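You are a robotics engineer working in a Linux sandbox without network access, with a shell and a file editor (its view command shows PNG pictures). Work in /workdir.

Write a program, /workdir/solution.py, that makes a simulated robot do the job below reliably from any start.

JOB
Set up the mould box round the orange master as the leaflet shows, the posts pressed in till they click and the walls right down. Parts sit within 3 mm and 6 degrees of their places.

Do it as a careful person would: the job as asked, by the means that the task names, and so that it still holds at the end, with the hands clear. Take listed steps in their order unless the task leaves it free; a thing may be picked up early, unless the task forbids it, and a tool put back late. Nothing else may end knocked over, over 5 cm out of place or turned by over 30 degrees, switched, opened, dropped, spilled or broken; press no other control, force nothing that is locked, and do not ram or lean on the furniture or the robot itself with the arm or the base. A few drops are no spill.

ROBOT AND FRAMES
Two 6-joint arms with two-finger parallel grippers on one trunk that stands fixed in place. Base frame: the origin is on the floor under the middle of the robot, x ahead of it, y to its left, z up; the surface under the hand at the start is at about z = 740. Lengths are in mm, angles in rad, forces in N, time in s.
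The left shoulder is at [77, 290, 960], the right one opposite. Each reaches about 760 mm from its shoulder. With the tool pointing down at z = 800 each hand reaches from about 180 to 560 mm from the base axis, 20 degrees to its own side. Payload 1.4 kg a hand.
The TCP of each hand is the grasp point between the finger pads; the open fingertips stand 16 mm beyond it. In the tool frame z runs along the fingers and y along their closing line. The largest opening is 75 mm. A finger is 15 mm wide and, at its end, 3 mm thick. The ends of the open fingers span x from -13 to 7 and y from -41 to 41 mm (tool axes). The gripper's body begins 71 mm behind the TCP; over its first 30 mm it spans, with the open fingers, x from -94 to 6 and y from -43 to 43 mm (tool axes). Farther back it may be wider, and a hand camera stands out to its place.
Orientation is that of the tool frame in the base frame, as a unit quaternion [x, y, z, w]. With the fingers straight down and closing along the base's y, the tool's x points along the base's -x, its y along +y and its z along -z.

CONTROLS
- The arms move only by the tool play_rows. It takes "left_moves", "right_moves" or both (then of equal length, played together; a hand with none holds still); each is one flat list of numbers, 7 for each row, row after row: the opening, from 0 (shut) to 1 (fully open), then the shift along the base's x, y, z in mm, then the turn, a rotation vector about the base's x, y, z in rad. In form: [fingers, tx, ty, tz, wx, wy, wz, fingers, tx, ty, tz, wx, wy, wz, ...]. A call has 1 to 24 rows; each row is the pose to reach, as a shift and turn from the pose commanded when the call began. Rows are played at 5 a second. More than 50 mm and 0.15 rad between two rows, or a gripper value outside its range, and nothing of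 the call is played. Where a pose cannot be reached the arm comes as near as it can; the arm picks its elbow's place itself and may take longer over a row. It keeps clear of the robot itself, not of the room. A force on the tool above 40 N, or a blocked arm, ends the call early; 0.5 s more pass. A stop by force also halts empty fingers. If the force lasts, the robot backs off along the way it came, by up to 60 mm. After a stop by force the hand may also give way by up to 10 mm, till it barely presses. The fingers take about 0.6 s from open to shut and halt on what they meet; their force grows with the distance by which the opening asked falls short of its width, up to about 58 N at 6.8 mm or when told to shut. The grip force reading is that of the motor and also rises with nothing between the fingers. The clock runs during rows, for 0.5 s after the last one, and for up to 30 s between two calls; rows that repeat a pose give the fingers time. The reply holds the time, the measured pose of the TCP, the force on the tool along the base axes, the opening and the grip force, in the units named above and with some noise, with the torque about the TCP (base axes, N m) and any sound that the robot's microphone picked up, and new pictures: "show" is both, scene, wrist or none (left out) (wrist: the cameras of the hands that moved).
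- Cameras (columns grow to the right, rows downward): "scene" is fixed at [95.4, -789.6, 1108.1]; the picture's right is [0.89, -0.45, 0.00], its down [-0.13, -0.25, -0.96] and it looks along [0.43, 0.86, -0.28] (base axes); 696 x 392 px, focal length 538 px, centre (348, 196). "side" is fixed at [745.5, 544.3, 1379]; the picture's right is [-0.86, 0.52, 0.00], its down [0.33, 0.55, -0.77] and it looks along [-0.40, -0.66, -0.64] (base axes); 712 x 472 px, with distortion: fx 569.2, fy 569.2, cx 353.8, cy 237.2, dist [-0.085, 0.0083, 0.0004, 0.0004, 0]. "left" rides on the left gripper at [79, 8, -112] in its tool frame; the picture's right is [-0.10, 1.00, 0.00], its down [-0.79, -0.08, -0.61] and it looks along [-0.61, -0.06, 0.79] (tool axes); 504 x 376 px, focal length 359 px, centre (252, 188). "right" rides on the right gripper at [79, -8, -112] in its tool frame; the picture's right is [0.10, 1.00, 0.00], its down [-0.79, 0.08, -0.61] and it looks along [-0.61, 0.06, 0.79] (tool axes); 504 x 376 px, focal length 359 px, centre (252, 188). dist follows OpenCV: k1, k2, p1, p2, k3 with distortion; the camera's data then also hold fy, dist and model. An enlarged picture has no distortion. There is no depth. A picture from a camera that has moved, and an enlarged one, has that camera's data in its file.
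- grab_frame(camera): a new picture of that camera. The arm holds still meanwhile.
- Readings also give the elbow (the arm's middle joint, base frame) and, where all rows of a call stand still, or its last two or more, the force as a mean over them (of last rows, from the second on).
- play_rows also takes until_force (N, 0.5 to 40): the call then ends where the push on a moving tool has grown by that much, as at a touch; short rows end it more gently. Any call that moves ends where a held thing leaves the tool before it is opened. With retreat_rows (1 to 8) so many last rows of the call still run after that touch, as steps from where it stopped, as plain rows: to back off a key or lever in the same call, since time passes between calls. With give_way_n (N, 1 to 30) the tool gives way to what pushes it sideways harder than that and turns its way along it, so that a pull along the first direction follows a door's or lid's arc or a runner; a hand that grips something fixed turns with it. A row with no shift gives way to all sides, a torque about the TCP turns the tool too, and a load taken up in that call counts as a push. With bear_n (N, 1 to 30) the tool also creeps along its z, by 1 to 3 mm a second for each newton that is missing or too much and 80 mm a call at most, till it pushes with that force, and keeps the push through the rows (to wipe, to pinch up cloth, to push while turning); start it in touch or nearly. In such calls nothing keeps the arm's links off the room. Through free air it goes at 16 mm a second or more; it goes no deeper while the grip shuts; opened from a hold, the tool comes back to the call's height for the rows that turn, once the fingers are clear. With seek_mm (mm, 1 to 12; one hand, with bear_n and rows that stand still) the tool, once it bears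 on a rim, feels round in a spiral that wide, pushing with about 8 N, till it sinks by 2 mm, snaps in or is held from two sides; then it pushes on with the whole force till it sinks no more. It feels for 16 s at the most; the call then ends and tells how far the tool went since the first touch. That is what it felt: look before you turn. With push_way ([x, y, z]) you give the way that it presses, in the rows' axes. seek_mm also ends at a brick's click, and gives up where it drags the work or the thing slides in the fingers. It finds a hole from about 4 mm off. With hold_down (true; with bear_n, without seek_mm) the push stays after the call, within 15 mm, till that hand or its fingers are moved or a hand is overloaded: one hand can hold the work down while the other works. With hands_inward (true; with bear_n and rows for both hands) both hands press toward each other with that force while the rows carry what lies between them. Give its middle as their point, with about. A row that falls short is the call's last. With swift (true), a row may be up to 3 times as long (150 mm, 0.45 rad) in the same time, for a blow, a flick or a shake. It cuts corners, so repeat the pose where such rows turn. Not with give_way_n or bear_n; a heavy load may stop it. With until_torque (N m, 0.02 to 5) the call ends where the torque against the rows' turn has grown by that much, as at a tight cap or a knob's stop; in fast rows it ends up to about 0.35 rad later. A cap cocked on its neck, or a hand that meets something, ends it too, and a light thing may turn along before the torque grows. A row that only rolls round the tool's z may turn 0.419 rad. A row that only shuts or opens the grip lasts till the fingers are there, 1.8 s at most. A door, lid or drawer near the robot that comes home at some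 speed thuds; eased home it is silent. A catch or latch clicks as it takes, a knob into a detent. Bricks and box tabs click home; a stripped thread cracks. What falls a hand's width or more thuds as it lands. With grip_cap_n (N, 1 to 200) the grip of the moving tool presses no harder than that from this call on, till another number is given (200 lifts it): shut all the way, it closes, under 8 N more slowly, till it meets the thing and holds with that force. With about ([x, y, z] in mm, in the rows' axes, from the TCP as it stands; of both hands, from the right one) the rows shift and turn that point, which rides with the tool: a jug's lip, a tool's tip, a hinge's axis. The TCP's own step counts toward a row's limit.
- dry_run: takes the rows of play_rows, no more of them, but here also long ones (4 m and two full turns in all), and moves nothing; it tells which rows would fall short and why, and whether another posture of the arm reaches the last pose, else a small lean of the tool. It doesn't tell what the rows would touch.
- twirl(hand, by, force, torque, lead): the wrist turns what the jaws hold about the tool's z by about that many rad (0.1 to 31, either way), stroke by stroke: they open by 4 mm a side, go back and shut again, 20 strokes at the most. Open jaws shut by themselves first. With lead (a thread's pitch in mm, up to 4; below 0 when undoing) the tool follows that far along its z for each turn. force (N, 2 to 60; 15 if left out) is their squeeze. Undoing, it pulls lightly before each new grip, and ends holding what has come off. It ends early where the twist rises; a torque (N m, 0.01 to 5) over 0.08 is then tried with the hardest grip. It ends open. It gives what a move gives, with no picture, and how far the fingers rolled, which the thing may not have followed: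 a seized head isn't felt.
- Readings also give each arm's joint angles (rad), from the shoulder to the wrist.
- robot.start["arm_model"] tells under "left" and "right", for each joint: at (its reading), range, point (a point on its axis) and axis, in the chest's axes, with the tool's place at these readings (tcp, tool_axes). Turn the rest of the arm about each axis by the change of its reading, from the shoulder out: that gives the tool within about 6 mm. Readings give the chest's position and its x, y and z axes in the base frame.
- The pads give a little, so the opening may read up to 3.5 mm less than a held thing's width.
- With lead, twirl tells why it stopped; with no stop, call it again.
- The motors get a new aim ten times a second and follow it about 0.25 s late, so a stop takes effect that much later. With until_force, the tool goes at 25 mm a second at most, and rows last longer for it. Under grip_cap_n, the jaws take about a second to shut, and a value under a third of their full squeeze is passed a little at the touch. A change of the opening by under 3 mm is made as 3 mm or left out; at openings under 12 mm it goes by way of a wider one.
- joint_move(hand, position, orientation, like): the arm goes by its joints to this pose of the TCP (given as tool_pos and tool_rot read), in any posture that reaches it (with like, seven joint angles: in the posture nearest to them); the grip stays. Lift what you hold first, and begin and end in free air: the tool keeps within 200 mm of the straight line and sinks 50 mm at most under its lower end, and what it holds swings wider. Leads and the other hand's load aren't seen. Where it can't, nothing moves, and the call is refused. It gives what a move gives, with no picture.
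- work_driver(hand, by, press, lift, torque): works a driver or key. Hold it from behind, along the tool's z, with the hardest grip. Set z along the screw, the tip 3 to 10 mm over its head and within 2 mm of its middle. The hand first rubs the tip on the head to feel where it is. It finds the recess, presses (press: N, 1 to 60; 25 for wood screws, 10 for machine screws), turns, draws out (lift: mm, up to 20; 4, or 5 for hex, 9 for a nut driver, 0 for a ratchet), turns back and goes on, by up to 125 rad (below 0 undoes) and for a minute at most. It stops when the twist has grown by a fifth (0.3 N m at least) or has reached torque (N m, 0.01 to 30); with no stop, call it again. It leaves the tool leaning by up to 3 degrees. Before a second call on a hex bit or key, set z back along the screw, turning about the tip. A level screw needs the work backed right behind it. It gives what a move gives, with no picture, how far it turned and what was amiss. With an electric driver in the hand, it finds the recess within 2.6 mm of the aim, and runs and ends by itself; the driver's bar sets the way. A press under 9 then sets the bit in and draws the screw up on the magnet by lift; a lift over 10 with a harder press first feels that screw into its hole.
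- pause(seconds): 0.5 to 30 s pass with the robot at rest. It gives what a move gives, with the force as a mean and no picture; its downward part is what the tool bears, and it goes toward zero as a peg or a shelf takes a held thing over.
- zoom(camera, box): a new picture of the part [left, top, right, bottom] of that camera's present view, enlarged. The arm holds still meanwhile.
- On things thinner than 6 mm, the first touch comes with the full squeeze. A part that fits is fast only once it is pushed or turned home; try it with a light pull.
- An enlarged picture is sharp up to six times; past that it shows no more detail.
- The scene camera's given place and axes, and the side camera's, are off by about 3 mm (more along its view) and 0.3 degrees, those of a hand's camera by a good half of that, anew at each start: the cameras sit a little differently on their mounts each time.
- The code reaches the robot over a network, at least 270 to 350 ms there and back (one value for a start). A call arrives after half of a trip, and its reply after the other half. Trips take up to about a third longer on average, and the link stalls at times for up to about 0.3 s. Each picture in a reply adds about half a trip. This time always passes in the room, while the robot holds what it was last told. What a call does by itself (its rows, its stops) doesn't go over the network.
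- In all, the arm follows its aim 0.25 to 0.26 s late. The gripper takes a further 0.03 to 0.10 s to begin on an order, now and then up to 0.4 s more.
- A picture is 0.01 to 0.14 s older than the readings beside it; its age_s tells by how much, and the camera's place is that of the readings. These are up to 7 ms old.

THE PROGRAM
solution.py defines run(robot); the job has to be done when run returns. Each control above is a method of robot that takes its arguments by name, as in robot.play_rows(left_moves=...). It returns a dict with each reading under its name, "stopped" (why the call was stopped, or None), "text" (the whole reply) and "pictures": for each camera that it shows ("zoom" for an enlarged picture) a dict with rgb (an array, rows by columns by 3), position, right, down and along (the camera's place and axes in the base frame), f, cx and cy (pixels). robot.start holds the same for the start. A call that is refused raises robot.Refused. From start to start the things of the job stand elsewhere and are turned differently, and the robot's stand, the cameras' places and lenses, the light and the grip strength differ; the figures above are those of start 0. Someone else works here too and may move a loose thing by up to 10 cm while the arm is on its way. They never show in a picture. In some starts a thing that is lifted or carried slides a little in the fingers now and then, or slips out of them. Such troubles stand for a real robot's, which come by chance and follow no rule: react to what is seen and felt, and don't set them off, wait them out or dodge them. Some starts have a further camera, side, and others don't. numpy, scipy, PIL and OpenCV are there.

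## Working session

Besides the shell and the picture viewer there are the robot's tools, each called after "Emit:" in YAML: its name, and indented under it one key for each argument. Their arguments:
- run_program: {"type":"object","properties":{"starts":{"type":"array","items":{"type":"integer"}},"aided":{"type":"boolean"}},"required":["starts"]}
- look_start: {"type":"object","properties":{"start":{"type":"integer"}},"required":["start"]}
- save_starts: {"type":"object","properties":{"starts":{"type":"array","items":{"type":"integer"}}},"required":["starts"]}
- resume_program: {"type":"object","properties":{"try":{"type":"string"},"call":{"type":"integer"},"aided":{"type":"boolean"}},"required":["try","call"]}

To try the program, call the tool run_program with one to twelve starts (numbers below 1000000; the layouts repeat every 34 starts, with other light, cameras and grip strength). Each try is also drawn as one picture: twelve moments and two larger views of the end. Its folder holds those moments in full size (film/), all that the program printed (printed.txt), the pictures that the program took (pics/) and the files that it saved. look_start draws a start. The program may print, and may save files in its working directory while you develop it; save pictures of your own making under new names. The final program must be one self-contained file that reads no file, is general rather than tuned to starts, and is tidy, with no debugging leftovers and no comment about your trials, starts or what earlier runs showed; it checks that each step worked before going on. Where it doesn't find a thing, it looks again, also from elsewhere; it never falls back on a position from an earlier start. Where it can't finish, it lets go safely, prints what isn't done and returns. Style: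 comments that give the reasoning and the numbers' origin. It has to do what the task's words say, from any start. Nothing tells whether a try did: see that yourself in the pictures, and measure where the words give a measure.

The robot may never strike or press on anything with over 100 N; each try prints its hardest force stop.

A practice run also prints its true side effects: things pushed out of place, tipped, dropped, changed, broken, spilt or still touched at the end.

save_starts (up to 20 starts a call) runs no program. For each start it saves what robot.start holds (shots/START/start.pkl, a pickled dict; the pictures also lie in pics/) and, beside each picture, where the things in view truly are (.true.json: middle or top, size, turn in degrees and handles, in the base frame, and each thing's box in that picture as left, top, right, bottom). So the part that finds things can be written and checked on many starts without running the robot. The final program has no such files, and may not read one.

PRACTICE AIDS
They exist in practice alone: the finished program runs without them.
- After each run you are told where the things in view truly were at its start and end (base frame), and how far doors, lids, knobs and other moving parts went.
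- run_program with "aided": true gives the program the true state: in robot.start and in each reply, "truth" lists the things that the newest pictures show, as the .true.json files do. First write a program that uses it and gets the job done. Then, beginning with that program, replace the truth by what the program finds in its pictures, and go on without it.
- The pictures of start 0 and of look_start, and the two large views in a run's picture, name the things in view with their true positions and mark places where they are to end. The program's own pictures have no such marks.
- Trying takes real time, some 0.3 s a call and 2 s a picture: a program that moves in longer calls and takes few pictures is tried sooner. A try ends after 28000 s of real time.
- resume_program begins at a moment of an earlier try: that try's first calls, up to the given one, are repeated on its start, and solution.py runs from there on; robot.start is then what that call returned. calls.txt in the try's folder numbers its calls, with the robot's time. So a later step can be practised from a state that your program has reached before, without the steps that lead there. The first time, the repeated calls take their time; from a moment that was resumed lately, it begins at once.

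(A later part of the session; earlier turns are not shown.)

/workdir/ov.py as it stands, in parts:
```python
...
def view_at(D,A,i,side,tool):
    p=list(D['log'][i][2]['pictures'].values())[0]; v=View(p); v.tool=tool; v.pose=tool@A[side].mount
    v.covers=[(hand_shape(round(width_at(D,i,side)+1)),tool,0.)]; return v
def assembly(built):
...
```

Emit:
run_program:
  starts: [68,69,70,71,72,73,74,75,76,77,78,79]
  aided: true

```text
start 68: the program did not end by itself; ended at 284 s after 169 calls; force stops 0; side effects: mould post is still touched; picture: runs/014_start68/film.png
truly, at the start (base frame, mm): mould base plate middle [461.0, -51.0, 752.0], turned -92.0 degrees; fluted master model middle [327.0, -1.0, 756.0], turned 113.0 degrees; long white wall middle [392.0, -241.0, 774.0], turned -111.0 degrees; notched blue wall middle [437.0, -258.0, 774.0], turned -111.0 degrees; long white wall middle [482.0, -275.0, 774.0], turned -111.0 degrees; notched blue wall middle [527.0, -292.0, 774.0], turned -111.0 degrees; yellow bridge bar middle [613.0, -78.0, 749.0], turned -94.0 degrees; red pouring funnel middle [602.0, 69.0, 763.0], turned 129.0 degrees; slotted corner post middle [388.0, 218.0, 750.0], turned -18.0 degrees; slotted corner post middle [336.0, 132.0, 750.0], turned 48.0 degrees; slotted corner post middle [443.0, 153.0, 783.0], turned -100.0 degrees; slotted corner post middle [434.0, 101.0, 783.0], turned -100.0 degrees; wall holder middle [459.0, -266.0, 750.0], turned -111.0 degrees; small orange stud middle [441.0, -428.0, 760.0], turned -90.0 degrees; teal t-shirt middle [371.0, 689.0, 766.0], its own corners (two of the hem, then the upper outer ends) [[389.0, 681.0, 741.0], [355.0, 740.0, 741.0], [333.0, 776.0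, 745.0], [437.0, 616.0, 741.0]], the middle of its top edge [371.0, 804.0, 741.0], 24% lying open; small orange stud middle [483.0, -428.0, 760.0], turned -90.0 degrees
truly, at the end (base frame, mm): mould base plate middle [461.0, -51.0, 752.0], turned -92.0 degrees; fluted master model middle [327.0, -1.0, 756.0], turned 113.0 degrees; long white wall middle [392.0, -241.0, 774.0], turned -111.0 degrees; notched blue wall middle [437.0, -258.0, 774.0], turned -111.0 degrees; long white wall middle [482.0, -275.0, 774.0], turned -111.0 degrees; notched blue wall middle [527.0, -292.0, 774.0], turned -111.0 degrees; yellow bridge bar middle [613.0, -78.0, 749.0], turned -94.0 degrees; red pouring funnel middle [602.0, 69.0, 763.0], turned 129.0 degrees; slotted corner post middle [388.0, 218.0, 750.0], turned -18.0 degrees; slotted corner post middle [336.0, 132.0, 750.0], turned 48.0 degrees; slotted corner post middle [442.0, 153.0, 783.0], turned -100.0 degrees; slotted corner post middle [433.0, 102.0, 795.0], turned -100.0 degrees; post holder middle [412.0, 131.0, 750.0], turned -100.0 degrees; funnel holder middle [566.0, 205.0, 752.0], turned -90.0 degrees; small orange stud middle [441.0, -428.0, 760.0], turned -90.0 degrees; large teal stud middle [441.0, -470.0, 760.0], turned -90.0 degrees
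cal 14 [0.3 0.7 0.4 0.8 1.1 0.6 0.8 0.7 0.7 1.1 1.2 1.  1.5 1.1] [array([ 0.4, -0. ,  0.1,  0.6,  1.5, -1.2]), array([ 0. ,  0.2,  0.1,  0.4,  1.2, -2. ])]

start 69: the program ran to its end; ended at 1117 s after 658 calls; force stops 0; side effects: none; picture: runs/014_start69/film.png
truly, at the start (base frame, mm): mould base plate middle [397.0, -4.0, 752.0], turned 161.0 degrees; fluted master model middle [564.0, 156.0, 756.0], turned 128.0 degrees; long white wall middle [448.0, -191.0, 774.0], turned -114.0 degrees; notched blue wall middle [492.0, -210.0, 774.0], turned -114.0 degrees; long white wall middle [536.0, -230.0, 774.0], turned -114.0 degrees; notched blue wall middle [580.0, -249.0, 774.0], turned -114.0 degrees; yellow bridge bar middle [585.0, -41.0, 749.0], turned -76.0 degrees; red pouring funnel middle [677.0, 235.0, 763.0], turned 45.0 degrees; slotted corner post middle [366.0, 222.0, 750.0], turned 125.0 degrees; slotted corner post middle [360.0, 163.0, 750.0], turned 147.0 degrees; slotted corner post middle [479.0, 270.0, 750.0], turned 139.0 degrees; slotted corner post middle [478.0, 164.0, 783.0], turned -90.0 degrees; small orange stud middle [441.0, -462.0, 760.0], turned -90.0 degrees; large teal stud middle [441.0, -420.0, 760.0], turned -90.0 degrees; small orange stud middle [441.0, -378.0, 760.0], turned -90.0 degrees; large teal stud middle [483.0, -462.0, 760.0], turned -90.0 degrees
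truly, at the end (base frame, mm): mould base plate middle [397.0, -4.0, 752.0], turned 161.0 degrees; fluted master model middle [397.0, -4.0, 772.0], turned 109.0 degrees; long white wall middle [411.0, 35.0, 782.0], turned 161.0 degrees; notched blue wall middle [449.0, -23.0, 782.0], turned -109.0 degrees; long white wall middle [384.0, -44.0, 782.0], turned 161.0 degrees; notched blue wall middle [345.0, 13.0, 782.0], turned -109.0 degrees; yellow bridge bar middle [397.0, -4.0, 805.0], turned -19.0 degrees; red pouring funnel middle [397.0, -5.0, 822.0], turned 26.0 degrees; slotted corner post middle [436.0, -62.0, 780.0], turned 161.0 degrees; slotted corner post middle [332.0, -26.0, 780.0], turned 161.0 degrees; slotted corner post middle [359.0, 53.0, 780.0], turned 71.0 degrees; slotted corner post middle [463.0, 18.0, 780.0], turned 71.0 degrees; post holder middle [452.0, 190.0, 750.0], turned -90.0 degrees; small orange stud middle [441.0, -462.0, 760.0], turned -90.0 degrees; large teal stud middle [441.0, -420.0, 760.0], turned -90.0 degrees; small orange stud middle [441.0, -378.0, 760.0], turned -90.0 degrees
cal 14 [1.5 0.7 0.7 0.7 0.6 0.9 0.8 0.6 0.6 0.9 0.8 1.5 1.1 0.9] [array([ 0.2, -0.3,  0.2,  2.2,  1.6,  3.9]), array([ 0.4, -0.1,  0.2, -0.5,  2.3, -3.2])]
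built 11
cpu 81 s, wall 916 s, 658 calls {'play_rows': [333, 433.1], 'joint_move': [2, 0.6], 'grab_frame': [148, 108.0], 'zoom': [175, 222.3]}

start 70: the program ran to its end; ended at 1648 s after 1064 calls; force stops 0; side effects: mould bridge is still touched; picture: runs/014_start70/film.png
truly, at the start (base frame, mm): mould base plate middle [454.0, 16.0, 752.0], turned -99.0 degrees; fluted master model middle [481.0, 328.0, 756.0], turned 88.0 degrees; long white wall middle [474.0, -179.0, 774.0], turned -91.0 degrees; notched blue wall middle [522.0, -180.0, 774.0], turned -91.0 degrees; long white wall middle [570.0, -181.0, 774.0], turned -91.0 degrees; notched blue wall middle [618.0, -182.0, 774.0], turned -91.0 degrees; yellow bridge bar middle [634.0, 117.0, 749.0], turned -139.0 degrees; red pouring funnel middle [627.0, 333.0, 763.0], turned 174.0 degrees; slotted corner post middle [326.0, 202.0, 750.0], turned 104.0 degrees; slotted corner post middle [381.0, 168.0, 750.0], turned 88.0 degrees; slotted corner post middle [488.0, 230.0, 783.0], turned -90.0 degrees; slotted corner post middle [488.0, 178.0, 783.0], turned -90.0 degrees; small orange stud middle [441.0, -462.0, 760.0], turned -90.0 degrees; large teal stud middle [441.0, -420.0, 760.0], turned -90.0 degrees; small orange stud middle [441.0, -378.0, 760.0], turned -90.0 degrees; stud holder middle [462.0, -420.0, 749.0], turned -90.0 degrees
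truly, at the end (base frame, mm): mould base plate middle [455.0, 16.0, 752.0], turned -99.0 degrees; fluted master model middle [455.0, 15.0, 772.0], turned -7.0 degrees; long white wall middle [497.0, 8.0, 782.0], turned -99.0 degrees; notched blue wall middle [446.0, -38.0, 782.0], turned 171.0 degrees; long white wall middle [414.0, 23.0, 782.0], turned -99.0 degrees; notched blue wall middle [462.0, 45.0, 814.0], turned 118.0 degrees; yellow bridge bar middle [461.0, 15.0, 823.0], turned 80.0 degrees; red pouring funnel middle [627.0, 333.0, 763.0], turned 174.0 degrees; slotted corner post middle [405.0, -32.0, 780.0], turned 171.0 degrees; slotted corner post middle [423.0, 77.0, 780.0], turned -9.0 degrees; slotted corner post middle [488.0, -45.0, 780.0], turned -99.0 degrees; slotted corner post middle [506.0, 63.0, 780.0], turned 81.0 degrees; post holder middle [462.0, 204.0, 750.0], turned -90.0 degrees; wall holder middle [546.0, -180.0, 750.0], turned -91.0 degrees; large teal stud middle [441.0, -420.0, 760.0], turned -90.0 degrees; small orange stud middle [441.0, -462.0, 760.0], turned -90.0 degrees
cal 14 [0.4 0.9 0.6 0.7 1.6 1.2 0.6 1.1 0.4 0.5 0.7 1.3 1.5 1.1] [array([ 0.4, -0.1,  0.1, -0.4,  2.1,  2.7]), array([-0.2, -0.1,  0.2,  0.9, -0.3,  1.8])]
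TROUBLE Moved no way was found to move a post 285
TROUBLE Trouble the master isn't under the hand 464
TROUBLE Moved the master isn't where it was 471
TROUBLE Awkward the bridge didn't go in 1065
built 9
cpu 149 s, wall 1344 s, 1064 calls {'play_rows': [532, 658.3], 'joint_move': [3, 1.2], 'grab_frame': [243, 166.7], 'zoom': [286, 197.0]}

start 71: the program ran to its end; ended at 1005 s after 637 calls; force stops 0; side effects: mould end is still touched; picture: runs/014_start71/film.png
truly, at the start (base frame, mm): mould base plate middle [402.0, 6.0, 752.0], turned -36.0 degrees; fluted master model middle [687.0, 232.0, 756.0], turned -91.0 degrees; long white wall middle [441.0, -177.0, 774.0], turned -92.0 degrees; notched blue wall middle [489.0, -179.0, 774.0], turned -92.0 degrees; long white wall middle [537.0, -180.0, 774.0], turned -92.0 degrees; notched blue wall middle [585.0, -181.0, 774.0], turned -92.0 degrees; yellow bridge bar middle [616.0, -12.0, 749.0], turned 9.0 degrees; red pouring funnel middle [481.0, 398.0, 763.0], turned 51.0 degrees; slotted corner post middle [393.0, 212.0, 750.0], turned 130.0 degrees; slotted corner post middle [373.0, 163.0, 750.0], turned -76.0 degrees; slotted corner post middle [490.0, 249.0, 783.0], turned -76.0 degrees; slotted corner post middle [502.0, 199.0, 783.0], turned -76.0 degrees; post holder middle [471.0, 218.0, 750.0], turned -76.0 degrees; wall holder middle [513.0, -179.0, 750.0], turned -92.0 degrees; small orange stud middle [491.0, -378.0, 760.0], turned -90.0 degrees; small orange stud middle [533.0, -378.0, 760.0], turned -90.0 degrees
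truly, at the end (base frame, mm): mould base plate middle [403.0, 8.0, 752.0], turned -37.0 degrees; fluted master model middle [403.0, 8.0, 772.0], turned -172.0 degrees; long white wall middle [428.0, 41.0, 782.0], turned -37.0 degrees; notched blue wall middle [447.0, -25.0, 782.0], turned -127.0 degrees; long white wall middle [377.0, -25.0, 782.0], turned -37.0 degrees; notched blue wall middle [361.0, 44.0, 836.0], turned -129.0 degrees; yellow bridge bar middle [616.0, -12.0, 749.0], turned 9.0 degrees; red pouring funnel middle [481.0, 398.0, 763.0], turned 51.0 degrees; slotted corner post middle [384.0, 75.0, 780.0], turned 54.0 degrees; slotted corner post middle [334.0, 7.0, 780.0], turned 53.0 degrees; slotted corner post middle [422.0, -58.0, 780.0], turned 53.0 degrees; slotted corner post middle [472.0, 9.0, 780.0], turned -127.0 degrees; post holder middle [470.0, 218.0, 750.0], turned -76.0 degrees; wall holder middle [513.0, -179.0, 750.0], turned -92.0 degrees; funnel holder middle [616.0, 255.0, 752.0], turned -90.0 degrees; teal t-shirt middle [421.0, 739.0, 766.0], its own corners (two of the hem, then the upper outer ends) [[439.0, 731.0, 741.0], [405.0, 790.0, 741.0], [383.0, 826.0, 745.0], [487.0, 666.0, 741.0]], the middle of its top edge [420.0, 854.0, 741.0], 24% lying open
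cal 14 [0.4 0.9 0.6 0.9 0.8 0.5 1.1 1.  0.6 0.9 1.3 1.5 1.6 1.5] [array([ 0.1,  0.3, -0.4,  0. ,  1.8, -2.5]), array([-0.6,  0.5, -0.4,  0.4, -1.5,  1.3])]
TROUBLE Awkward the blue wall didn't go in 638
built 8
cpu 78 s, wall 877 s, 637 calls {'play_rows': [310, 522.3], 'joint_move': [2, 0.6], 'grab_frame': [161, 119.2], 'zoom': [164, 112.8]}

start 72: the program ran to its end; ended at 917 s after 630 calls; force stops 0; side effects: mould end is still touched; picture: runs/014_start72/film.png
truly, at the start (base frame, mm): mould base plate middle [468.0, 41.0, 752.0], turned -85.0 degrees; fluted master model middle [423.0, 411.0, 756.0], turned -152.0 degrees; long white wall middle [505.0, -129.0, 774.0], turned -107.0 degrees; notched blue wall middle [551.0, -144.0, 774.0], turned -107.0 degrees; long white wall middle [597.0, -158.0, 774.0], turned -107.0 degrees; notched blue wall middle [643.0, -173.0, 774.0], turned -107.0 degrees; yellow bridge bar middle [611.0, 217.0, 749.0], turned -157.0 degrees; red pouring funnel middle [614.0, 378.0, 763.0], turned 7.0 degrees; slotted corner post middle [348.0, 259.0, 750.0], turned -101.0 degrees; slotted corner post middle [325.0, 158.0, 750.0], turned 98.0 degrees; slotted corner post middle [495.0, 300.0, 783.0], turned -93.0 degrees; slotted corner post middle [492.0, 248.0, 783.0], turned -93.0 degrees; post holder middle [467.0, 276.0, 750.0], turned -93.0 degrees; small orange stud middle [441.0, -412.0, 760.0], turned -90.0 degrees; large teal stud middle [441.0, -370.0, 760.0], turned -90.0 degrees; small orange stud middle [441.0, -328.0, 760.0], turned -90.0 degrees
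truly, at the end (base frame, mm): mould base plate middle [468.0, 41.0, 752.0], turned -85.0 degrees; fluted master model middle [468.0, 41.0, 772.0], turned 124.0 degrees; long white wall middle [510.0, 44.0, 782.0], turned -85.0 degrees; notched blue wall middle [476.0, -12.0, 855.0], turned -175.0 degrees; long white wall middle [426.0, 41.0, 814.0], turned -85.0 degrees; notched blue wall middle [644.0, -173.0, 774.0], turned -108.0 degrees; yellow bridge bar middle [611.0, 217.0, 749.0], turned -157.0 degrees; red pouring funnel middle [614.0, 378.0, 763.0], turned 7.0 degrees; slotted corner post middle [421.0, 92.0, 780.0], turned -175.0 degrees; slotted corner post middle [431.0, -18.0, 780.0], turned -175.0 degrees; slotted corner post middle [505.0, 99.0, 780.0], turned -175.0 degrees; slotted corner post middle [515.0, -10.0, 780.0], turned -85.0 degrees; wall holder middle [575.0, -151.0, 750.0], turned -108.0 degrees; post holder middle [467.0, 276.0, 750.0], turned -93.0 degrees; small orange stud middle [483.0, -328.0, 760.0], turned -90.0 degrees; small orange stud middle [441.0, -328.0, 760.0], turned -90.0 degrees
cal 14 [1.2 0.4 0.8 0.4 1.  0.8 0.7 0.6 0.7 0.5 0.8 1.1 0.7 1.1] [array([ 0.3,  0.2, -0.2,  0.9,  0.4,  3.8]), array([ 0.4,  0.1, -0.1,  1.7,  0.2, -1.3])]
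TROUBLE Trouble the master isn't under the hand 400
TROUBLE Moved the master isn't where it was 407
TROUBLE Awkward the blue wall can't be set there as it is held 631
built 7
cpu 89 s, wall 804 s, 630 calls {'play_rows': [273, 425.2], 'joint_move': [2, 0.6], 'grab_frame': [151, 99.4], 'zoom': [204, 127.1]}

start 73: the program did not end by itself; ended at 264 s after 140 calls; force stops 0; side effects: none; picture: runs/014_start73/film.png
truly, at the start (base frame, mm): mould base plate middle [340.0, -98.0, 752.0], turned 26.0 degrees; fluted master model middle [305.0, 178.0, 756.0], turned 118.0 degrees; long white wall middle [313.0, -284.0, 774.0], turned -87.0 degrees; notched blue wall middle [361.0, -282.0, 774.0], turned -87.0 degrees; long white wall middle [409.0, -279.0, 774.0], turned -87.0 degrees; notched blue wall middle [457.0, -277.0, 774.0], turned -87.0 degrees; yellow bridge bar middle [584.0, -42.0, 749.0], turned 160.0 degrees; red pouring funnel middle [519.0, -144.0, 763.0], turned 49.0 degrees; slotted corner post middle [426.0, 102.0, 783.0], turned -87.0 degrees; slotted corner post middle [429.0, 50.0, 783.0], turned -87.0 degrees; slotted corner post middle [452.0, 180.0, 750.0], turned -75.0 degrees; slotted corner post middle [481.0, 54.0, 783.0], turned -87.0 degrees; wall holder middle [385.0, -280.0, 750.0], turned -87.0 degrees; teal t-shirt middle [371.0, 639.0, 766.0], its own corners (two of the hem, then the upper outer ends) [[389.0, 631.0, 741.0], [355.0, 690.0, 741.0], [333.0, 726.0, 745.0], [437.0, 566.0, 741.0]], the middle of its top edge [371.0, 754.0, 741.0], 24% lying open; small orange stud middle [441.0, -478.0, 760.0], turned -90.0 degrees; small orange stud middle [483.0, -478.0, 760.0], turned -90.0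 degrees
truly, at the end (base frame, mm): mould base plate middle [340.0, -98.0, 752.0], turned 26.0 degrees; fluted master model middle [305.0, 178.0, 756.0], turned 118.0 degrees; long white wall middle [313.0, -284.0, 774.0], turned -87.0 degrees; notched blue wall middle [361.0, -282.0, 774.0], turned -87.0 degrees; long white wall middle [409.0, -279.0, 774.0], turned -87.0 degrees; notched blue wall middle [457.0, -277.0, 774.0], turned -87.0 degrees; yellow bridge bar middle [584.0, -42.0, 749.0], turned 160.0 degrees; red pouring funnel middle [519.0, -144.0, 763.0], turned 49.0 degrees; slotted corner post middle [426.0, 102.0, 783.0], turned -87.0 degrees; slotted corner post middle [429.0, 50.0, 783.0], turned -87.0 degrees; slotted corner post middle [452.0, 180.0, 750.0], turned -75.0 degrees; slotted corner post middle [481.0, 54.0, 783.0], turned -87.0 degrees; post holder middle [453.0, 78.0, 750.0], turned -87.0 degrees; funnel holder middle [566.0, 155.0, 752.0], turned -90.0 degrees; small orange stud middle [441.0, -478.0, 760.0], turned -90.0 degrees; large teal stud middle [441.0, -520.0, 760.0], turned -90.0 degrees
cal 14 [0.7 1.  0.7 1.3 1.1 0.5 1.2 1.2 0.5 0.8 0.6 1.6 1.4 0.7] [array([-0.2,  0.8, -0.1, -1.6,  1.3,  0.4]), array([ 1. , -1.2,  0.3,  3.1,  2.2, -3.8])]

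start 74: the program did not end by itself; ended at 276 s after 164 calls; force stops 0; side effects: none; picture: runs/014_start74/film.png
truly, at the start (base frame, mm): mould base plate middle [481.0, 24.0, 752.0], turned 3.0 degrees; fluted master model middle [561.0, 161.0, 756.0], turned 68.0 degrees; long white wall middle [331.0, -194.0, 774.0], turned -65.0 degrees; notched blue wall middle [374.0, -173.0, 774.0], turned -65.0 degrees; long white wall middle [417.0, -152.0, 774.0], turned -65.0 degrees; notched blue wall middle [461.0, -132.0, 774.0], turned -65.0 degrees; yellow bridge bar middle [588.0, -159.0, 749.0], turned 83.0 degrees; red pouring funnel middle [361.0, 325.0, 763.0], turned -13.0 degrees; slotted corner post middle [424.0, 205.0, 783.0], turned -92.0 degrees; slotted corner post middle [334.0, 186.0, 750.0], turned -134.0 degrees; slotted corner post middle [476.0, 203.0, 783.0], turned -92.0 degrees; slotted corner post middle [474.0, 151.0, 783.0], turned -92.0 degrees; wall holder middle [396.0, -163.0, 750.0], turned -65.0 degrees; small orange stud middle [441.0, -378.0, 760.0], turned -90.0 degrees; post holder middle [449.0, 178.0, 750.0], turned -92.0 degrees; small orange stud middle [483.0, -378.0, 760.0], turned -90.0 degrees
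truly, at the end (base frame, mm): mould base plate middle [481.0, 24.0, 752.0], turned 3.0 degrees; fluted master model middle [561.0, 161.0, 756.0], turned 68.0 degrees; long white wall middle [331.0, -194.0, 774.0], turned -65.0 degrees; notched blue wall middle [374.0, -173.0, 774.0], turned -65.0 degrees; long white wall middle [417.0, -152.0, 774.0], turned -65.0 degrees; notched blue wall middle [461.0, -132.0, 774.0], turned -65.0 degrees; yellow bridge bar middle [588.0, -159.0, 749.0], turned 83.0 degrees; red pouring funnel middle [361.0, 325.0, 763.0], turned -13.0 degrees; slotted corner post middle [424.0, 205.0, 783.0], turned -92.0 degrees; slotted corner post middle [334.0, 186.0, 750.0], turned -134.0 degrees; slotted corner post middle [476.0, 203.0, 783.0], turned -92.0 degrees; slotted corner post middle [474.0, 151.0, 783.0], turned -92.0 degrees; wall holder middle [396.0, -163.0, 750.0], turned -65.0 degrees; small orange stud middle [441.0, -378.0, 760.0], turned -90.0 degrees; large teal stud middle [441.0, -420.0, 760.0], turned -90.0 degrees; stud holder middle [462.0, -420.0, 749.0], turned -90.0 degrees
cal 14 [0.9 0.9 0.3 1.3 1.5 1.1 0.8 0.7 0.4 0.8 1.3 0.9 1.3 1.2] [array([-0.5,  0.3, -0.3, -1.3,  0.9, -0.7]), array([-0.4,  0.4, -0.3,  2.8,  0. , -1.6])]

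start 75: the program ran to its end; ended at 1464 s after 960 calls; force stops 0; side effects: mould bridge is still touched; picture: runs/014_start75/film.png
truly, at the start (base frame, mm): mould base plate middle [361.0, 34.0, 752.0], turned 180.0 degrees; fluted master model middle [368.0, 417.0, 756.0], turned -22.0 degrees; long white wall middle [387.0, -158.0, 774.0], turned -95.0 degrees; notched blue wall middle [435.0, -162.0, 774.0], turned -95.0 degrees; long white wall middle [483.0, -166.0, 774.0], turned -95.0 degrees; notched blue wall middle [531.0, -170.0, 774.0], turned -95.0 degrees; yellow bridge bar middle [543.0, 119.0, 749.0], turned -27.0 degrees; red pouring funnel middle [507.0, 22.0, 763.0], turned -55.0 degrees; slotted corner post middle [400.0, 280.0, 750.0], turned 61.0 degrees; slotted corner post middle [327.0, 197.0, 750.0], turned -150.0 degrees; slotted corner post middle [465.0, 304.0, 750.0], turned -174.0 degrees; slotted corner post middle [490.0, 207.0, 783.0], turned -94.0 degrees; small orange stud middle [441.0, -412.0, 760.0], turned -90.0 degrees; large teal stud middle [441.0, -370.0, 760.0], turned -90.0 degrees; small orange stud middle [441.0, -328.0, 760.0], turned -90.0 degrees; post holder middle [466.0, 235.0, 750.0], turned -94.0 degrees
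truly, at the end (base frame, mm): mould base plate middle [362.0, 34.0, 752.0], turned 180.0 degrees; fluted master model middle [362.0, 33.0, 772.0], turned -21.0 degrees; long white wall middle [362.0, -8.0, 782.0], turned -180.0 degrees; notched blue wall middle [307.0, 33.0, 782.0], turned -90.0 degrees; long white wall middle [362.0, 75.0, 782.0], turned -180.0 degrees; notched blue wall middle [417.0, 34.0, 782.0], turned -90.0 degrees; yellow bridge bar middle [361.0, 34.0, 810.0], turned 0.0 degrees; red pouring funnel middle [507.0, 22.0, 763.0], turned -55.0 degrees; slotted corner post middle [417.0, 76.0, 780.0], turned 90.0 degrees; slotted corner post middle [307.0, 76.0, 780.0], turned 90.0 degrees; slotted corner post middle [307.0, -8.0, 780.0], turned -90.0 degrees; slotted corner post middle [417.0, -8.0, 780.0], turned -90.0 degrees; wall holder middle [459.0, -164.0, 750.0], turned -95.0 degrees; post holder middle [466.0, 235.0, 750.0], turned -94.0 degrees; small orange stud middle [441.0, -412.0, 760.0], turned -90.0 degrees; large teal stud middle [441.0, -370.0, 760.0], turned -90.0 degrees
cal 14 [0.6 0.9 0.4 0.6 1.  1.2 0.6 0.8 0.8 1.7 2.  1.6 2.1 1.6] [array([ 0.1,  0.2, -0.5, -0.1,  0.8, -4.9]), array([-0.8,  1. , -0.1, -1.9, -1.4, -1.5])]
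TROUBLE Moved the post isn't where it was 324
TROUBLE Trouble the post lies otherwise than it did 443
TROUBLE Trouble the post lies otherwise than it did 448
TROUBLE Awkward the bridge didn't go in 961
built 9
cpu 110 s, wall 1162 s, 960 calls {'play_rows': [478, 550.7], 'joint_move': [2, 0.6], 'grab_frame': [213, 145.4], 'zoom': [267, 168.3]}

start 76: the program ran to its end; ended at 486 s after 303 calls; force stops 0; side effects: none; picture: runs/014_start76/film.png
truly, at the start (base frame, mm): mould base plate middle [391.0, 7.0, 752.0], turned -36.0 degrees; fluted master model middle [573.0, 332.0, 756.0], turned 160.0 degrees; long white wall middle [458.0, -200.0, 774.0], turned -83.0 degrees; notched blue wall middle [506.0, -194.0, 774.0], turned -83.0 degrees; long white wall middle [553.0, -189.0, 774.0], turned -83.0 degrees; notched blue wall middle [601.0, -183.0, 774.0], turned -83.0 degrees; yellow bridge bar middle [581.0, 20.0, 749.0], turned -42.0 degrees; red pouring funnel middle [661.0, 162.0, 772.0], turned -70.0 degrees; slotted corner post middle [369.0, 295.0, 750.0], turned 54.0 degrees; slotted corner post middle [365.0, 185.0, 750.0], turned -45.0 degrees; slotted corner post middle [452.0, 264.0, 750.0], turned 0.0 degrees; slotted corner post middle [478.0, 164.0, 783.0], turned -90.0 degrees; post holder middle [452.0, 190.0, 750.0], turned -90.0 degrees; small orange stud middle [441.0, -462.0, 760.0], turned -90.0 degrees; large teal stud middle [441.0, -420.0, 760.0], turned -90.0 degrees; small orange stud middle [441.0, -378.0, 760.0], turned -90.0 degrees
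truly, at the end (base frame, mm): mould base plate middle [391.0, 7.0, 752.0], turned -36.0 degrees; fluted master model middle [573.0, 332.0, 756.0], turned 160.0 degrees; long white wall middle [458.0, -200.0, 774.0], turned -83.0 degrees; notched blue wall middle [506.0, -194.0, 774.0], turned -83.0 degrees; long white wall middle [553.0, -189.0, 774.0], turned -83.0 degrees; notched blue wall middle [601.0, -183.0, 774.0], turned -83.0 degrees; yellow bridge bar middle [581.0, 20.0, 749.0], turned -42.0 degrees; red pouring funnel middle [661.0, 162.0, 772.0], turned -70.0 degrees; slotted corner post middle [259.0, 39.0, 750.0], turned -171.0 degrees; slotted corner post middle [365.0, 185.0, 750.0], turned -45.0 degrees; slotted corner post middle [452.0, 264.0, 750.0], turned 0.0 degrees; slotted corner post middle [460.0, 9.0, 780.0], turned -125.0 degrees; post holder middle [452.0, 190.0, 750.0], turned -90.0 degrees; wall holder middle [529.0, -191.0, 750.0], turned -83.0 degrees; teal t-shirt middle [371.0, 739.0, 766.0], its own corners (two of the hem, then the upper outer ends) [[389.0, 731.0, 741.0], [355.0, 790.0, 741.0], [333.0, 826.0, 745.0], [437.0, 666.0, 741.0]], the middle of its top edge [371.0, 854.0, 741.0], 24% lying open; funnel holder middle [661.0, 162.0, 752.0], turned -70.0 degrees
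cal 14 [0.9 1.  0.7 1.2 1.  0.8 1.3 0.9 0.6 0.9 0.9 1.2 1.4 1.2] [array([ 0.1,  0.1, -0.1, -2.3,  1.5,  3.1]), array([-0.2,  0.5, -0.5, -0.1,  0. , -0.7])]
TROUBLE Trouble the post isn't under the hand 289
TROUBLE Trouble the post isn't under the hand 294
TROUBLE Trouble the post isn't under the hand 299
TROUBLE Trouble the post isn't under the hand 304
built 2
cpu 68 s, wall 519 s, 303 calls {'play_rows': [123, 141.1], 'joint_move': [2, 0.6], 'grab_frame': [88, 65.3], 'zoom': [90, 56.2]}

start 77: the program did not end by itself; ended at 331 s after 193 calls; force stops 0; side effects: none; picture: runs/014_start77/film.png
truly, at the start (base frame, mm): mould base plate middle [431.0, 63.0, 752.0], turned -89.0 degrees; fluted master model middle [556.0, 11.0, 756.0], turned 83.0 degrees; long white wall middle [391.0, -163.0, 774.0], turned -66.0 degrees; notched blue wall middle [435.0, -144.0, 774.0], turned -66.0 degrees; long white wall middle [479.0, -125.0, 774.0], turned -66.0 degrees; notched blue wall middle [523.0, -106.0, 774.0], turned -66.0 degrees; yellow bridge bar middle [587.0, 129.0, 749.0], turned 72.0 degrees; red pouring funnel middle [471.0, 358.0, 763.0], turned -68.0 degrees; slotted corner post middle [346.0, 309.0, 750.0], turned -114.0 degrees; slotted corner post middle [335.0, 196.0, 750.0], turned -45.0 degrees; slotted corner post middle [473.0, 262.0, 783.0], turned -94.0 degrees; slotted corner post middle [469.0, 211.0, 783.0], turned -94.0 degrees; post holder middle [445.0, 238.0, 750.0], turned -94.0 degrees; wall holder middle [457.0, -135.0, 750.0], turned -66.0 degrees; small orange stud middle [441.0, -328.0, 760.0], turned -90.0 degrees; funnel holder middle [566.0, 305.0, 752.0], turned -90.0 degrees
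truly, at the end (base frame, mm): mould base plate middle [431.0, 63.0, 752.0], turned -89.0 degrees; fluted master model middle [556.0, 11.0, 756.0], turned 83.0 degrees; long white wall middle [391.0, -163.0, 774.0], turned -66.0 degrees; notched blue wall middle [435.0, -144.0, 774.0], turned -66.0 degrees; long white wall middle [479.0, -125.0, 774.0], turned -66.0 degrees; notched blue wall middle [523.0, -106.0, 774.0], turned -66.0 degrees; yellow bridge bar middle [587.0, 129.0, 749.0], turned 72.0 degrees; red pouring funnel middle [471.0, 358.0, 763.0], turned -68.0 degrees; slotted corner post middle [346.0, 309.0, 750.0], turned -114.0 degrees; slotted corner post middle [335.0, 196.0, 750.0], turned -45.0 degrees; slotted corner post middle [473.0, 262.0, 783.0], turned -94.0 degrees; slotted corner post middle [469.0, 211.0, 783.0], turned -94.0 degrees; wall holder middle [457.0, -135.0, 750.0], turned -66.0 degrees; small orange stud middle [441.0, -328.0, 760.0], turned -90.0 degrees; small orange stud middle [483.0, -328.0, 760.0], turned -90.0 degrees; small orange stud middle [441.0, -412.0, 760.0], turned -90.0 degrees
cal 14 [1.  0.6 0.6 0.8 0.9 0.5 0.8 0.8 0.5 0.7 0.9 1.2 0.9 1.1] [array([-1.1,  0.1, -0.4,  0.7, -2.8,  2.1]), array([ 0.8, -0. , -0.1,  1.1,  1.7, -5.1])]

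start 78: the program ran to its end; ended at 766 s after 459 calls; force stops 0; side effects: none; picture: runs/014_start78/film.png
truly, at the start (base frame, mm): mould base plate middle [338.0, -34.0, 752.0], turned 35.0 degrees; fluted master model middle [566.0, 27.0, 756.0], turned 134.0 degrees; long white wall middle [483.0, -278.0, 774.0], turned -73.0 degrees; notched blue wall middle [529.0, -264.0, 774.0], turned -73.0 degrees; long white wall middle [575.0, -249.0, 774.0], turned -73.0 degrees; notched blue wall middle [621.0, -235.0, 774.0], turned -73.0 degrees; yellow bridge bar middle [543.0, -131.0, 749.0], turned -2.0 degrees; red pouring funnel middle [538.0, 325.0, 763.0], turned 49.0 degrees; slotted corner post middle [431.0, 230.0, 750.0], turned -23.0 degrees; slotted corner post middle [357.0, 126.0, 750.0], turned -160.0 degrees; slotted corner post middle [482.0, 182.0, 783.0], turned -93.0 degrees; slotted corner post middle [480.0, 131.0, 783.0], turned -93.0 degrees; teal t-shirt middle [371.0, 689.0, 766.0], its own corners (two of the hem, then the upper outer ends) [[389.0, 681.0, 741.0], [355.0, 740.0, 741.0], [333.0, 776.0, 745.0], [437.0, 616.0, 741.0]], the middle of its top edge [371.0, 804.0, 741.0], 24% lying open; post holder middle [455.0, 158.0, 750.0], turned -93.0 degrees; wall holder middle [552.0, -256.0, 750.0], turned -73.0 degrees; small orange stud middle [441.0, -428.0, 760.0], turned -90.0 degrees
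truly, at the end (base frame, mm): mould base plate middle [338.0, -34.0, 752.0], turned 35.0 degrees; fluted master model middle [566.0, 27.0, 756.0], turned 134.0 degrees; long white wall middle [483.0, -278.0, 774.0], turned -73.0 degrees; notched blue wall middle [529.0, -264.0, 774.0], turned -73.0 degrees; long white wall middle [575.0, -249.0, 774.0], turned -73.0 degrees; notched blue wall middle [621.0, -235.0, 774.0], turned -73.0 degrees; yellow bridge bar middle [543.0, -131.0, 749.0], turned -2.0 degrees; red pouring funnel middle [538.0, 325.0, 763.0], turned 49.0 degrees; slotted corner post middle [407.0, -36.0, 780.0], turned -145.0 degrees; slotted corner post middle [247.0, 95.0, 750.0], turned 100.0 degrees; slotted corner post middle [269.0, -31.0, 780.0], turned -55.0 degrees; slotted corner post middle [359.0, 32.0, 780.0], turned -55.0 degrees; post holder middle [456.0, 158.0, 750.0], turned -93.0 degrees; teal t-shirt middle [371.0, 689.0, 766.0], its own corners (two of the hem, then the upper outer ends) [[389.0, 681.0, 741.0], [355.0, 740.0, 741.0], [333.0, 776.0, 745.0], [437.0, 616.0, 741.0]], the middle of its top edge [371.0, 804.0, 741.0], 24% lying open; funnel holder middle [566.0, 205.0, 752.0], turned -90.0 degrees; wall holder middle [552.0, -256.0, 750.0], turned -73.0 degrees
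cal 14 [0.8 1.3 0.6 1.3 1.5 1.3 1.6 1.2 0.7 1.5 1.3 1.8 2.1 1.3] [array([-0.7,  0.5, -0.1, -0.8, -0.9, -1.4]), array([-0.2, -0.1, -0.4, -0.2, -0.3,  2.3])]
TROUBLE Trouble the left arm stopped: stopped in row 5 (left hand): the held thing left the tool; the commanded pose is now the measured one 299
  lost post
TROUBLE Trouble the post isn't under the hand 446
TROUBLE Trouble the post isn't under the hand 453
TROUBLE Trouble the post isn't under the hand 460
built 3
cpu 82 s, wall 653 s, 459 calls {'play_rows': [189, 328.0], 'joint_move': [3, 0.9], 'grab_frame': [108, 71.6], 'zoom': [159, 118.5]}

start 79: the program ran to its end; ended at 907 s after 527 calls; force stops 0; side effects: none; picture: runs/014_start79/film.png
truly, at the start (base frame, mm): mould base plate middle [426.0, 35.0, 752.0], turned -1.0 degrees; fluted master model middle [680.0, 208.0, 756.0], turned -115.0 degrees; long white wall middle [448.0, -127.0, 774.0], turned -87.0 degrees; notched blue wall middle [496.0, -124.0, 774.0], turned -87.0 degrees; long white wall middle [544.0, -121.0, 774.0], turned -87.0 degrees; notched blue wall middle [592.0, -118.0, 774.0], turned -87.0 degrees; yellow bridge bar middle [616.0, 88.0, 749.0], turned 83.0 degrees; red pouring funnel middle [662.0, 391.0, 763.0], turned -11.0 degrees; slotted corner post middle [397.0, 249.0, 750.0], turned -35.0 degrees; slotted corner post middle [430.0, 157.0, 750.0], turned -19.0 degrees; slotted corner post middle [521.0, 315.0, 750.0], turned -11.0 degrees; slotted corner post middle [538.0, 204.0, 783.0], turned -84.0 degrees; post holder middle [509.0, 227.0, 750.0], turned -84.0 degrees; wall holder middle [520.0, -122.0, 750.0], turned -87.0 degrees; small orange stud middle [491.0, -328.0, 760.0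], turned -90.0 degrees; small orange stud middle [533.0, -328.0, 760.0], turned -90.0 degrees
truly, at the end (base frame, mm): mould base plate middle [426.0, 35.0, 752.0], turned -1.0 degrees; fluted master model middle [426.0, 35.0, 772.0], turned -160.0 degrees; long white wall middle [426.0, 77.0, 782.0], turned 180.0 degrees; notched blue wall middle [481.0, 34.0, 782.0], turned -90.0 degrees; long white wall middle [425.0, -7.0, 782.0], turned 0.0 degrees; notched blue wall middle [592.0, -118.0, 774.0], turned -87.0 degrees; yellow bridge bar middle [616.0, 88.0, 749.0], turned 83.0 degrees; red pouring funnel middle [662.0, 391.0, 763.0], turned -11.0 degrees; slotted corner post middle [371.0, 77.0, 780.0], turned 89.0 degrees; slotted corner post middle [481.0, 76.0, 780.0], turned 90.0 degrees; slotted corner post middle [370.0, -7.0, 780.0], turned 180.0 degrees; slotted corner post middle [480.0, -8.0, 780.0], turned -91.0 degrees; wall holder middle [520.0, -122.0, 750.0], turned -87.0 degrees; yellow centre cover middle [629.0, -315.0, 745.0], turned -90.0 degrees; small orange stud middle [533.0, -328.0, 760.0], turned -90.0 degrees; small orange stud middle [491.0, -328.0, 760.0], turned -90.0 degrees
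cal 14 [1.1 0.9 0.5 1.  0.7 0.5 0.7 1.  0.8 0.7 0.8 0.9 0.5 1. ] [array([ 0.6, -0.4, -0.2, -3.9,  4.3, -1.7]), array([ 0.4,  0.4, -0.2,  5.2,  1.4,  0.5])]
TROUBLE Trouble the post lies otherwise than it did 238
TROUBLE Trouble the post lies otherwise than it did 297
TROUBLE Trouble the blue wall isn't under the hand 522
TROUBLE Trouble the blue wall isn't under the hand 528
built 8
cpu 71 s, wall 755 s, 527 calls {'play_rows': [267, 436.1], 'joint_move': [2, 0.6], 'grab_frame': [111, 75.0], 'zoom': [147, 107.8]}
```

```bash
cd /workdir; free -m; cat /sys/fs/cgroup/memory.max /sys/fs/cgroup/memory.events 2>/dev/null; for s in 68 73 74 77; do ls runs/014_start$s; tail -3 runs/014_start$s/printed.txt; tail -2 runs/014_start$s/calls.txt | cut -c1-200; done; df -h /workdir | tail -1
```

```text
               total        used        free      shared  buff/cache   available
Mem:            3984         341        3581          13         292        3643
Swap:              0           0           0
calls.txt
film
film.png
pics
printed.txt
solution.py
cal 14 [0.3 0.7 0.4 0.8 1.1 0.6 0.8 0.7 0.7 1.1 1.2 1.  1.5 1.1] [array([ 0.4, -0. ,  0.1,  0.6,  1.5, -1.2]), array([ 0. ,  0.2,  0.1,  0.4,  1.2, -2. ])]
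168 281.2 s play_rows
169 283.5 s play_rows
calls.txt
film
film.png
pics
printed.txt
solution.py
cal 14 [0.7 1.  0.7 1.3 1.1 0.5 1.2 1.2 0.5 0.8 0.6 1.6 1.4 0.7] [array([-0.2,  0.8, -0.1, -1.6,  1.3,  0.4]), array([ 1. , -1.2,  0.3,  3.1,  2.2, -3.8])]
139 252.1 s play_rows
140 263.1 s grab_frame
calls.txt
film
film.png
pics
printed.txt
solution.py
cal 14 [0.9 0.9 0.3 1.3 1.5 1.1 0.8 0.7 0.4 0.8 1.3 0.9 1.3 1.2] [array([-0.5,  0.3, -0.3, -1.3,  0.9, -0.7]), array([-0.4,  0.4, -0.3,  2.8,  0. , -1.6])]
163 275.4 s grab_frame
164 276.0 s zoom
calls.txt
film
film.png
pics
printed.txt
solution.py
cal 14 [1.  0.6 0.6 0.8 0.9 0.5 0.8 0.8 0.5 0.7 0.9 1.2 0.9 1.1] [array([-1.1,  0.1, -0.4,  0.7, -2.8,  2.1]), array([ 0.8, -0. , -0.1,  1.1,  1.7, -5.1])]
192 330.3 s zoom
193 330.9 s zoom
/dev/vda        252G  3.4G   78G   5% /
```

```bash
cd /workdir && dmesg 2>/dev/null | grep -i -E "oom|killed" | tail -5; python3 nl.py runs/014_start70 250 300; echo ----; python3 nl.py runs/014_start70 455 475 take,near,move,cand,trouble; echo; python3 nl.py runs/014_start70 760 900 | cut -c1-130
```

```text
250 press 2 [-0.6  0.9 -0.2  0.2  0.1 -0. ] [-3.4, 1.9, 4.9] []
251 held post 0.66 [ 0.7  0.2 -1.1 -0.3  1.3 -0.1]
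252 plate l 0.59 [-0.2  0.8 -1.   0.2  0.   0.2]
252 sunk [-1.6  0.6  0.5  0.2  1.3  0.1]
252 pressed [-1.6  0.6  0.5  0.2  1.3  0.1] False
257 plate l 0.54 [-0.2 -0.4  3.2 -0.3 -0.2  0.2]
258 placed post 0.77 [ 0.1  0.6  1.8 -0.6 -0.7 -0.4]
258 move post left 1.8 tilt 12 [-55.  42.]
260 plate l 0.58 [ 1.   1.1  1.2 -0.2 -0.1 -0.9]
260 take left post [ 2.   1.7  0.9 -0.2 -0.1 -0.9] 38.0
262 near 0.82 [-0.3 -0.2  1.2]
263 landed [ 0.9 -0.4  1.9 -0.2 -0.3  0. ]
264 gripped 19.2 [ 1.2 -0.6  3.5 -0.2 -0.2  0. ]
266 held post 0.80 [-0.2  0.1 -0.  -0.1  0.2 -0.1]
268 held post 0.75 [-0.1 -0.   0.1  0.   0.   0.1]
269 plate l 0.57 [-0.1 -2.5  0.8 -0.4 -0.4 -0.1]
271 held post 0.80 [ 0.  0. -0. -0.  0. -0.]
272 plate l 0.58 [-0.3  0.1  0.1 -0.  -0.1 -0. ]
272 hover [-0.1 -0.3 -0.6  0.1  0.2 -0.1]
273 sunk0 [-0.6  0.6  1.5  0.4  0.4  0.1]
274 press 2 [-0.8  0.8  1.4  0.2  0.3  0.1] [3.2, -2.2, 3.2] []
275 held post 0.81 [-0.1 -0.   0.  -0.  -0.1  0.1]
276 plate l 0.57 [ 0.4  0.  -0.2  0.   0.1  0.1]
276 sunk [-1.2  0.8  1.5  0.2  0.1 -0. ]
277 press 12 [-1.6  1.8 -1.1  0.3  0.2  0. ] [-1.1, 2.6, 13.7] []
278 press 16 [-1.5  1.4 -2.1  0.5  0.3 -0. ] [-3.1, 2.2, 15.0] ['heard: snap']
278 pressed [-1.5  1.4 -2.1  0.5  0.3 -0. ] True
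283 plate l 0.61 [ 0.5  0.1  0.6 -0.2  0.   0. ]
284 placed post 0.80 [-0.4  0.3  0.7  0.2 -0.3  0.1]
284 trouble no way was found to move a post
287 plate l 0.58 [-0.7  2.  -2.2  0.  -0.  -0.1]
----
458 move master left 1.7 tilt 20 [0. 0.]
461 cand master 0.74 0.70 [477.4 330.  740.5]
461 take left master [-1.8  1.9 -0.2 -0.  -0.  -0. ] 64.6
463 near 0.05 [2.  3.  0.6]
463 trouble the master isn't under the hand
464 move master left 1.7 tilt 20 [0. 0.]
470 trouble the master isn't where it was

760 held blue wall 0.50 [ 1.1 -0.  -1.5 -0.3 -0.   0. ]
761 plate r 0.60 [-0.5  1.2  2.3 -0.3  0.  -0.3]
761 hover [-3.2 -1.1 -1.2  0.3  0.2  0.5]
764 held blue wall 0.54 [ 0.1  0.1 -0.1 -0.1  0.  -0. ]
765 plate r 0.60 [ 0.2 -0.1  0.   0.1 -0.4  0.5]
765 hover [ 0.7 -0.6  0.1  0.5  0.1 -0.3]
766 sunk0 [ 1.2  2.1 52.7  1.  -0.  -0.1]
767 press 0 [-0.8 -0.1 43.1  0.   0.3  0.1] [0.1, -0.3, 0.8] []
768 press 2 [-4.  -0.6 40.3 -0.9 -0.2  0.5] [-4.5, -2.7, 4.0] []
770 held blue wall 0.55 [-0.5  0.   0.8  0.3  0.   0.2]
771 plate r 0.54 [ 0.3 -1.1 -2.1  0.2  0.3 -0.1]
771 sunk [-3.6  0.5 42.1 -1.1 -0.5  0.3]
772 press 0 [-1.1  1.  38.8 -1.9 -2.8  0.3] [-8.9, -1.2, 13.3] []
773 press 3 [-0.2  1.4 38.1 -2.1 -3.7  0.2] [-10.1, -4.3, 15.4] []
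773 pressed [-0.2  1.4 38.1 -2.1 -3.7  0.2] False
778 plate r 0.38 [ 2.8 -0.4 -1.2  0.6 -0.6  1.3]
779 placed blue wall 0.00 [ 0.3  0.  -0.   0.1 -0.6 -0. ]
779 move bridge left 11.2 tilt 42 [0. 0.]
784 take left bridge [-0.4 -1.5 -2.1  0.   0.   0.1] 62.0
786 near 0.81 [0.6 1.3 0.9]
787 landed [ 1.8  0.5 -0.2  0.1 -0.   0.2]
788 gripped 25.2 [ 1.9  0.2  0.9  0.  -0.1 -0. ]
790 held bridge 0.68 [ 1.1  0.5 -1.4 -0.1  0.5  0.4]
793 held bridge 0.60 [ 1.8  0.1 -2.4 -0.3 -0.3  0.4]
794 plate l 0.47 [ 0.1  3.2 -0.5 -0.3 -0.2 -0.4]
797 held bridge 0.61 [-4.9 -0.4 -5.6 -1.2 14.5 -0.3]
798 plate l 0.09 [-0.2  0.3  0.1  0.1  0.   0.7]
798 hover [-22.   -0.2   5.6   9.8   1.3   0.4]
805 held bridge 0.39 [-0.4 -0.2 -7.9  0.2 24.5  0.2]
806 plate l 0.06 [-0.   1.3 -0.1  0.3 -0.2  2.5]
806 hover [-21.5  -6.6   2.2  -1.2   2.1  -1.1]
813 held bridge 0.37 [ 0.   0.1 -8.1 -0.1 25.1  0.3]
814 plate l 0.02 [-0.5 -0.4  0.3 -0.   0.1  0.2]
814 hover [-18.3  -6.4   1.9  -0.3   1.3  -0.6]
821 held bridge 0.36 [-0.2 -0.1 -8.2  0.1 25.4  0.2]
822 plate l 0.03 [ 0.  -1.7 -0.3  0.  -0.2 -0.1]
822 hover [-15.6  -4.8   2.2  -0.7   1.2  -0.4]
829 held bridge 0.37 [ 0.8  0.2 -8.2 -0.2 26.2 -0.2]
830 plate l 0.02 [ 0.3 -0.6 -0.1 -0.1  0.  -0.1]
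830 hover [-15.4 -11.1   1.6  -0.5   1.3  -0.5]
836 sunk0 [-8.2 -7.6 17.  -1.2  0.7 -0.9]
837 press 2 [-11.1 -11.   18.2  -2.1   1.9  -1.5] [-8.6, -1.3, 8.4] []
839 held bridge 0.38 [ 0.2 -0.  -8.2 -0.1 25.8 -0. ]
840 plate l 0.03 [-0.4 -0.2  0.2  0.1  0.1  0.1]
840 sunk [-11.1 -11.   18.2  -2.1   1.9  -1.5]
845 plate l 0.34 [ 0.9  1.8  0.1  0.2 -0.2  0.1]
847 plate l 0.45 [ 2.4  1.5 -0.1  0.2 -0.3  0.2]
850 held bridge 0.47 [ 0.3  0.1 -8.2 -0.  25.5 -0.2]
851 plate l 0.09 [-0.  -0.4  0.6  0.   0.1 -0.2]
851 hover [-4.   4.1  2.8 16.1 -2.1 -1.7]
858 plate l 0.41 [-3.4 -0.2 -0.1  0.7  0.3  0.8]
858 hover [ 4.7  2.3  2.  -0.4  0.5 -2.8]
865 plate l 0.43 [-0.1 -0.2 -0.2  0.3  0.1  0.1]
865 hover [ 0.4  0.6  2.  -0.3 -0.  -1.7]
872 plate l 0.42 [ 0.3  0.7 -0.3  0.1  0.   0.1]
872 hover [ 0.9 -1.1  2.  -0.3  1.  -1.6]
879 plate l 0.46 [ 0.1  0.6 -0.4  0.1  0.1  0.1]
879 hover [ 1.6 -1.2  2.4 -0.8  0.1 -1.5]
885 sunk0 [ 6.3 -2.3 18.  -1.  -0.2 -1.5]
886 press 2 [ 7.3 -4.2 16.7 -2.3 -2.3 -1.1] [1.6, 0.6, 7.9] []
888 plate l 0.42 [-0.9 -0.7 -0.7  0.   0.1 -0.1]
888 sunk [ 8.1 -3.5 17.5 -2.3 -2.4 -1. ]
892 plate l 0.46 [-0.1 -0.8  1.1 -0.1  0.  -0.1]
892 hover [ 4.8  1.1  1.6 -0.4 -0.6  0. ]
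899 plate l 0.46 [ 0.3  0.2  0.4  0.1 -0.1 -0. ]
899 hover [ 2.5 -0.2  1.6 -0.8 -0.  -1.1]
```

```bash
cd /workdir && export OMP_NUM_THREADS=1 OPENBLAS_NUM_THREADS=1 && sed -i 's/round(width_at(D,i,side)+1)/round(max(width_at(D,i,side)+1,9))/' ov.py && python3 nl.py runs/014_start70 735 762 | cut -c1-130; python3 ov.py runs/014_start70 749 752 764 765 770 771 778 779 783
```

```text
736 held blue wall 0.54 [-0.1  0.   0.1  0.  -0.  -0. ]
737 plate r 0.59 [-0.3  0.4 -0.7 -0.  -0.1  0.1]
737 hover [-0.7 -1.7  0.1 -0.4  1.6 -0.1]
744 held blue wall 0.55 [ 0.   0.  -0.   0.   0.   0.1]
745 plate r 0.61 [ 0.6 -1.   0.2  0.  -0.1  0.1]
745 hover [-0.4  1.1  0.2 -0.3  1.7 -0.1]
751 sunk0 [-1.8 -1.4 49.2 -1.   3.  -0.3]
752 press 0 [ 1.3 -1.9 45.3 -0.1 -0.  -0.5] [1.7, 2.5, -0.5] []
753 press 2 [ 0.5 -3.7 45.4 -1.  -1.2 -0.4] [-4.3, -3.6, 5.7] []
755 held blue wall 0.52 [-1.1 -0.1  1.5  0.3  0.  -0. ]
756 plate r 0.56 [-0.7  0.5 -1.2  0.2  1.2 -0.7]
756 sunk [ 2.1 -4.4 46.6 -1.4 -2.3  0.2]
760 held blue wall 0.50 [ 1.1 -0.  -1.5 -0.3 -0.   0. ]
761 plate r 0.60 [-0.5  1.2  2.3 -0.3  0.  -0.3]
761 hover [-3.2 -1.1 -1.2  0.3  0.2  0.5]Traceback (most recent call last):
  File "/workdir/ov.py", line 38, in <module>
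    else: ims.append(overlay(D,A,int(a),1.3 if len(sys.argv)<9 else 1))
                     ~~~~~~~^^^^^^^^^^^^^^^^^^^^^^^^^^^^^^^^^^^^^^^^^^
  File "/workdir/ov.py", line 22, in overlay
    p=list(D['log'][i][2]['pictures'].values())[0]; im=cv2.resize(p['rgb'][:,:,::-1],None,fx=scale,fy=scale); s=''
      ~~~~~~~~~~~~~~~~~~~~~~~~~~~~~~~~~~~~~~~~~^^^
IndexError: list index out of range
```

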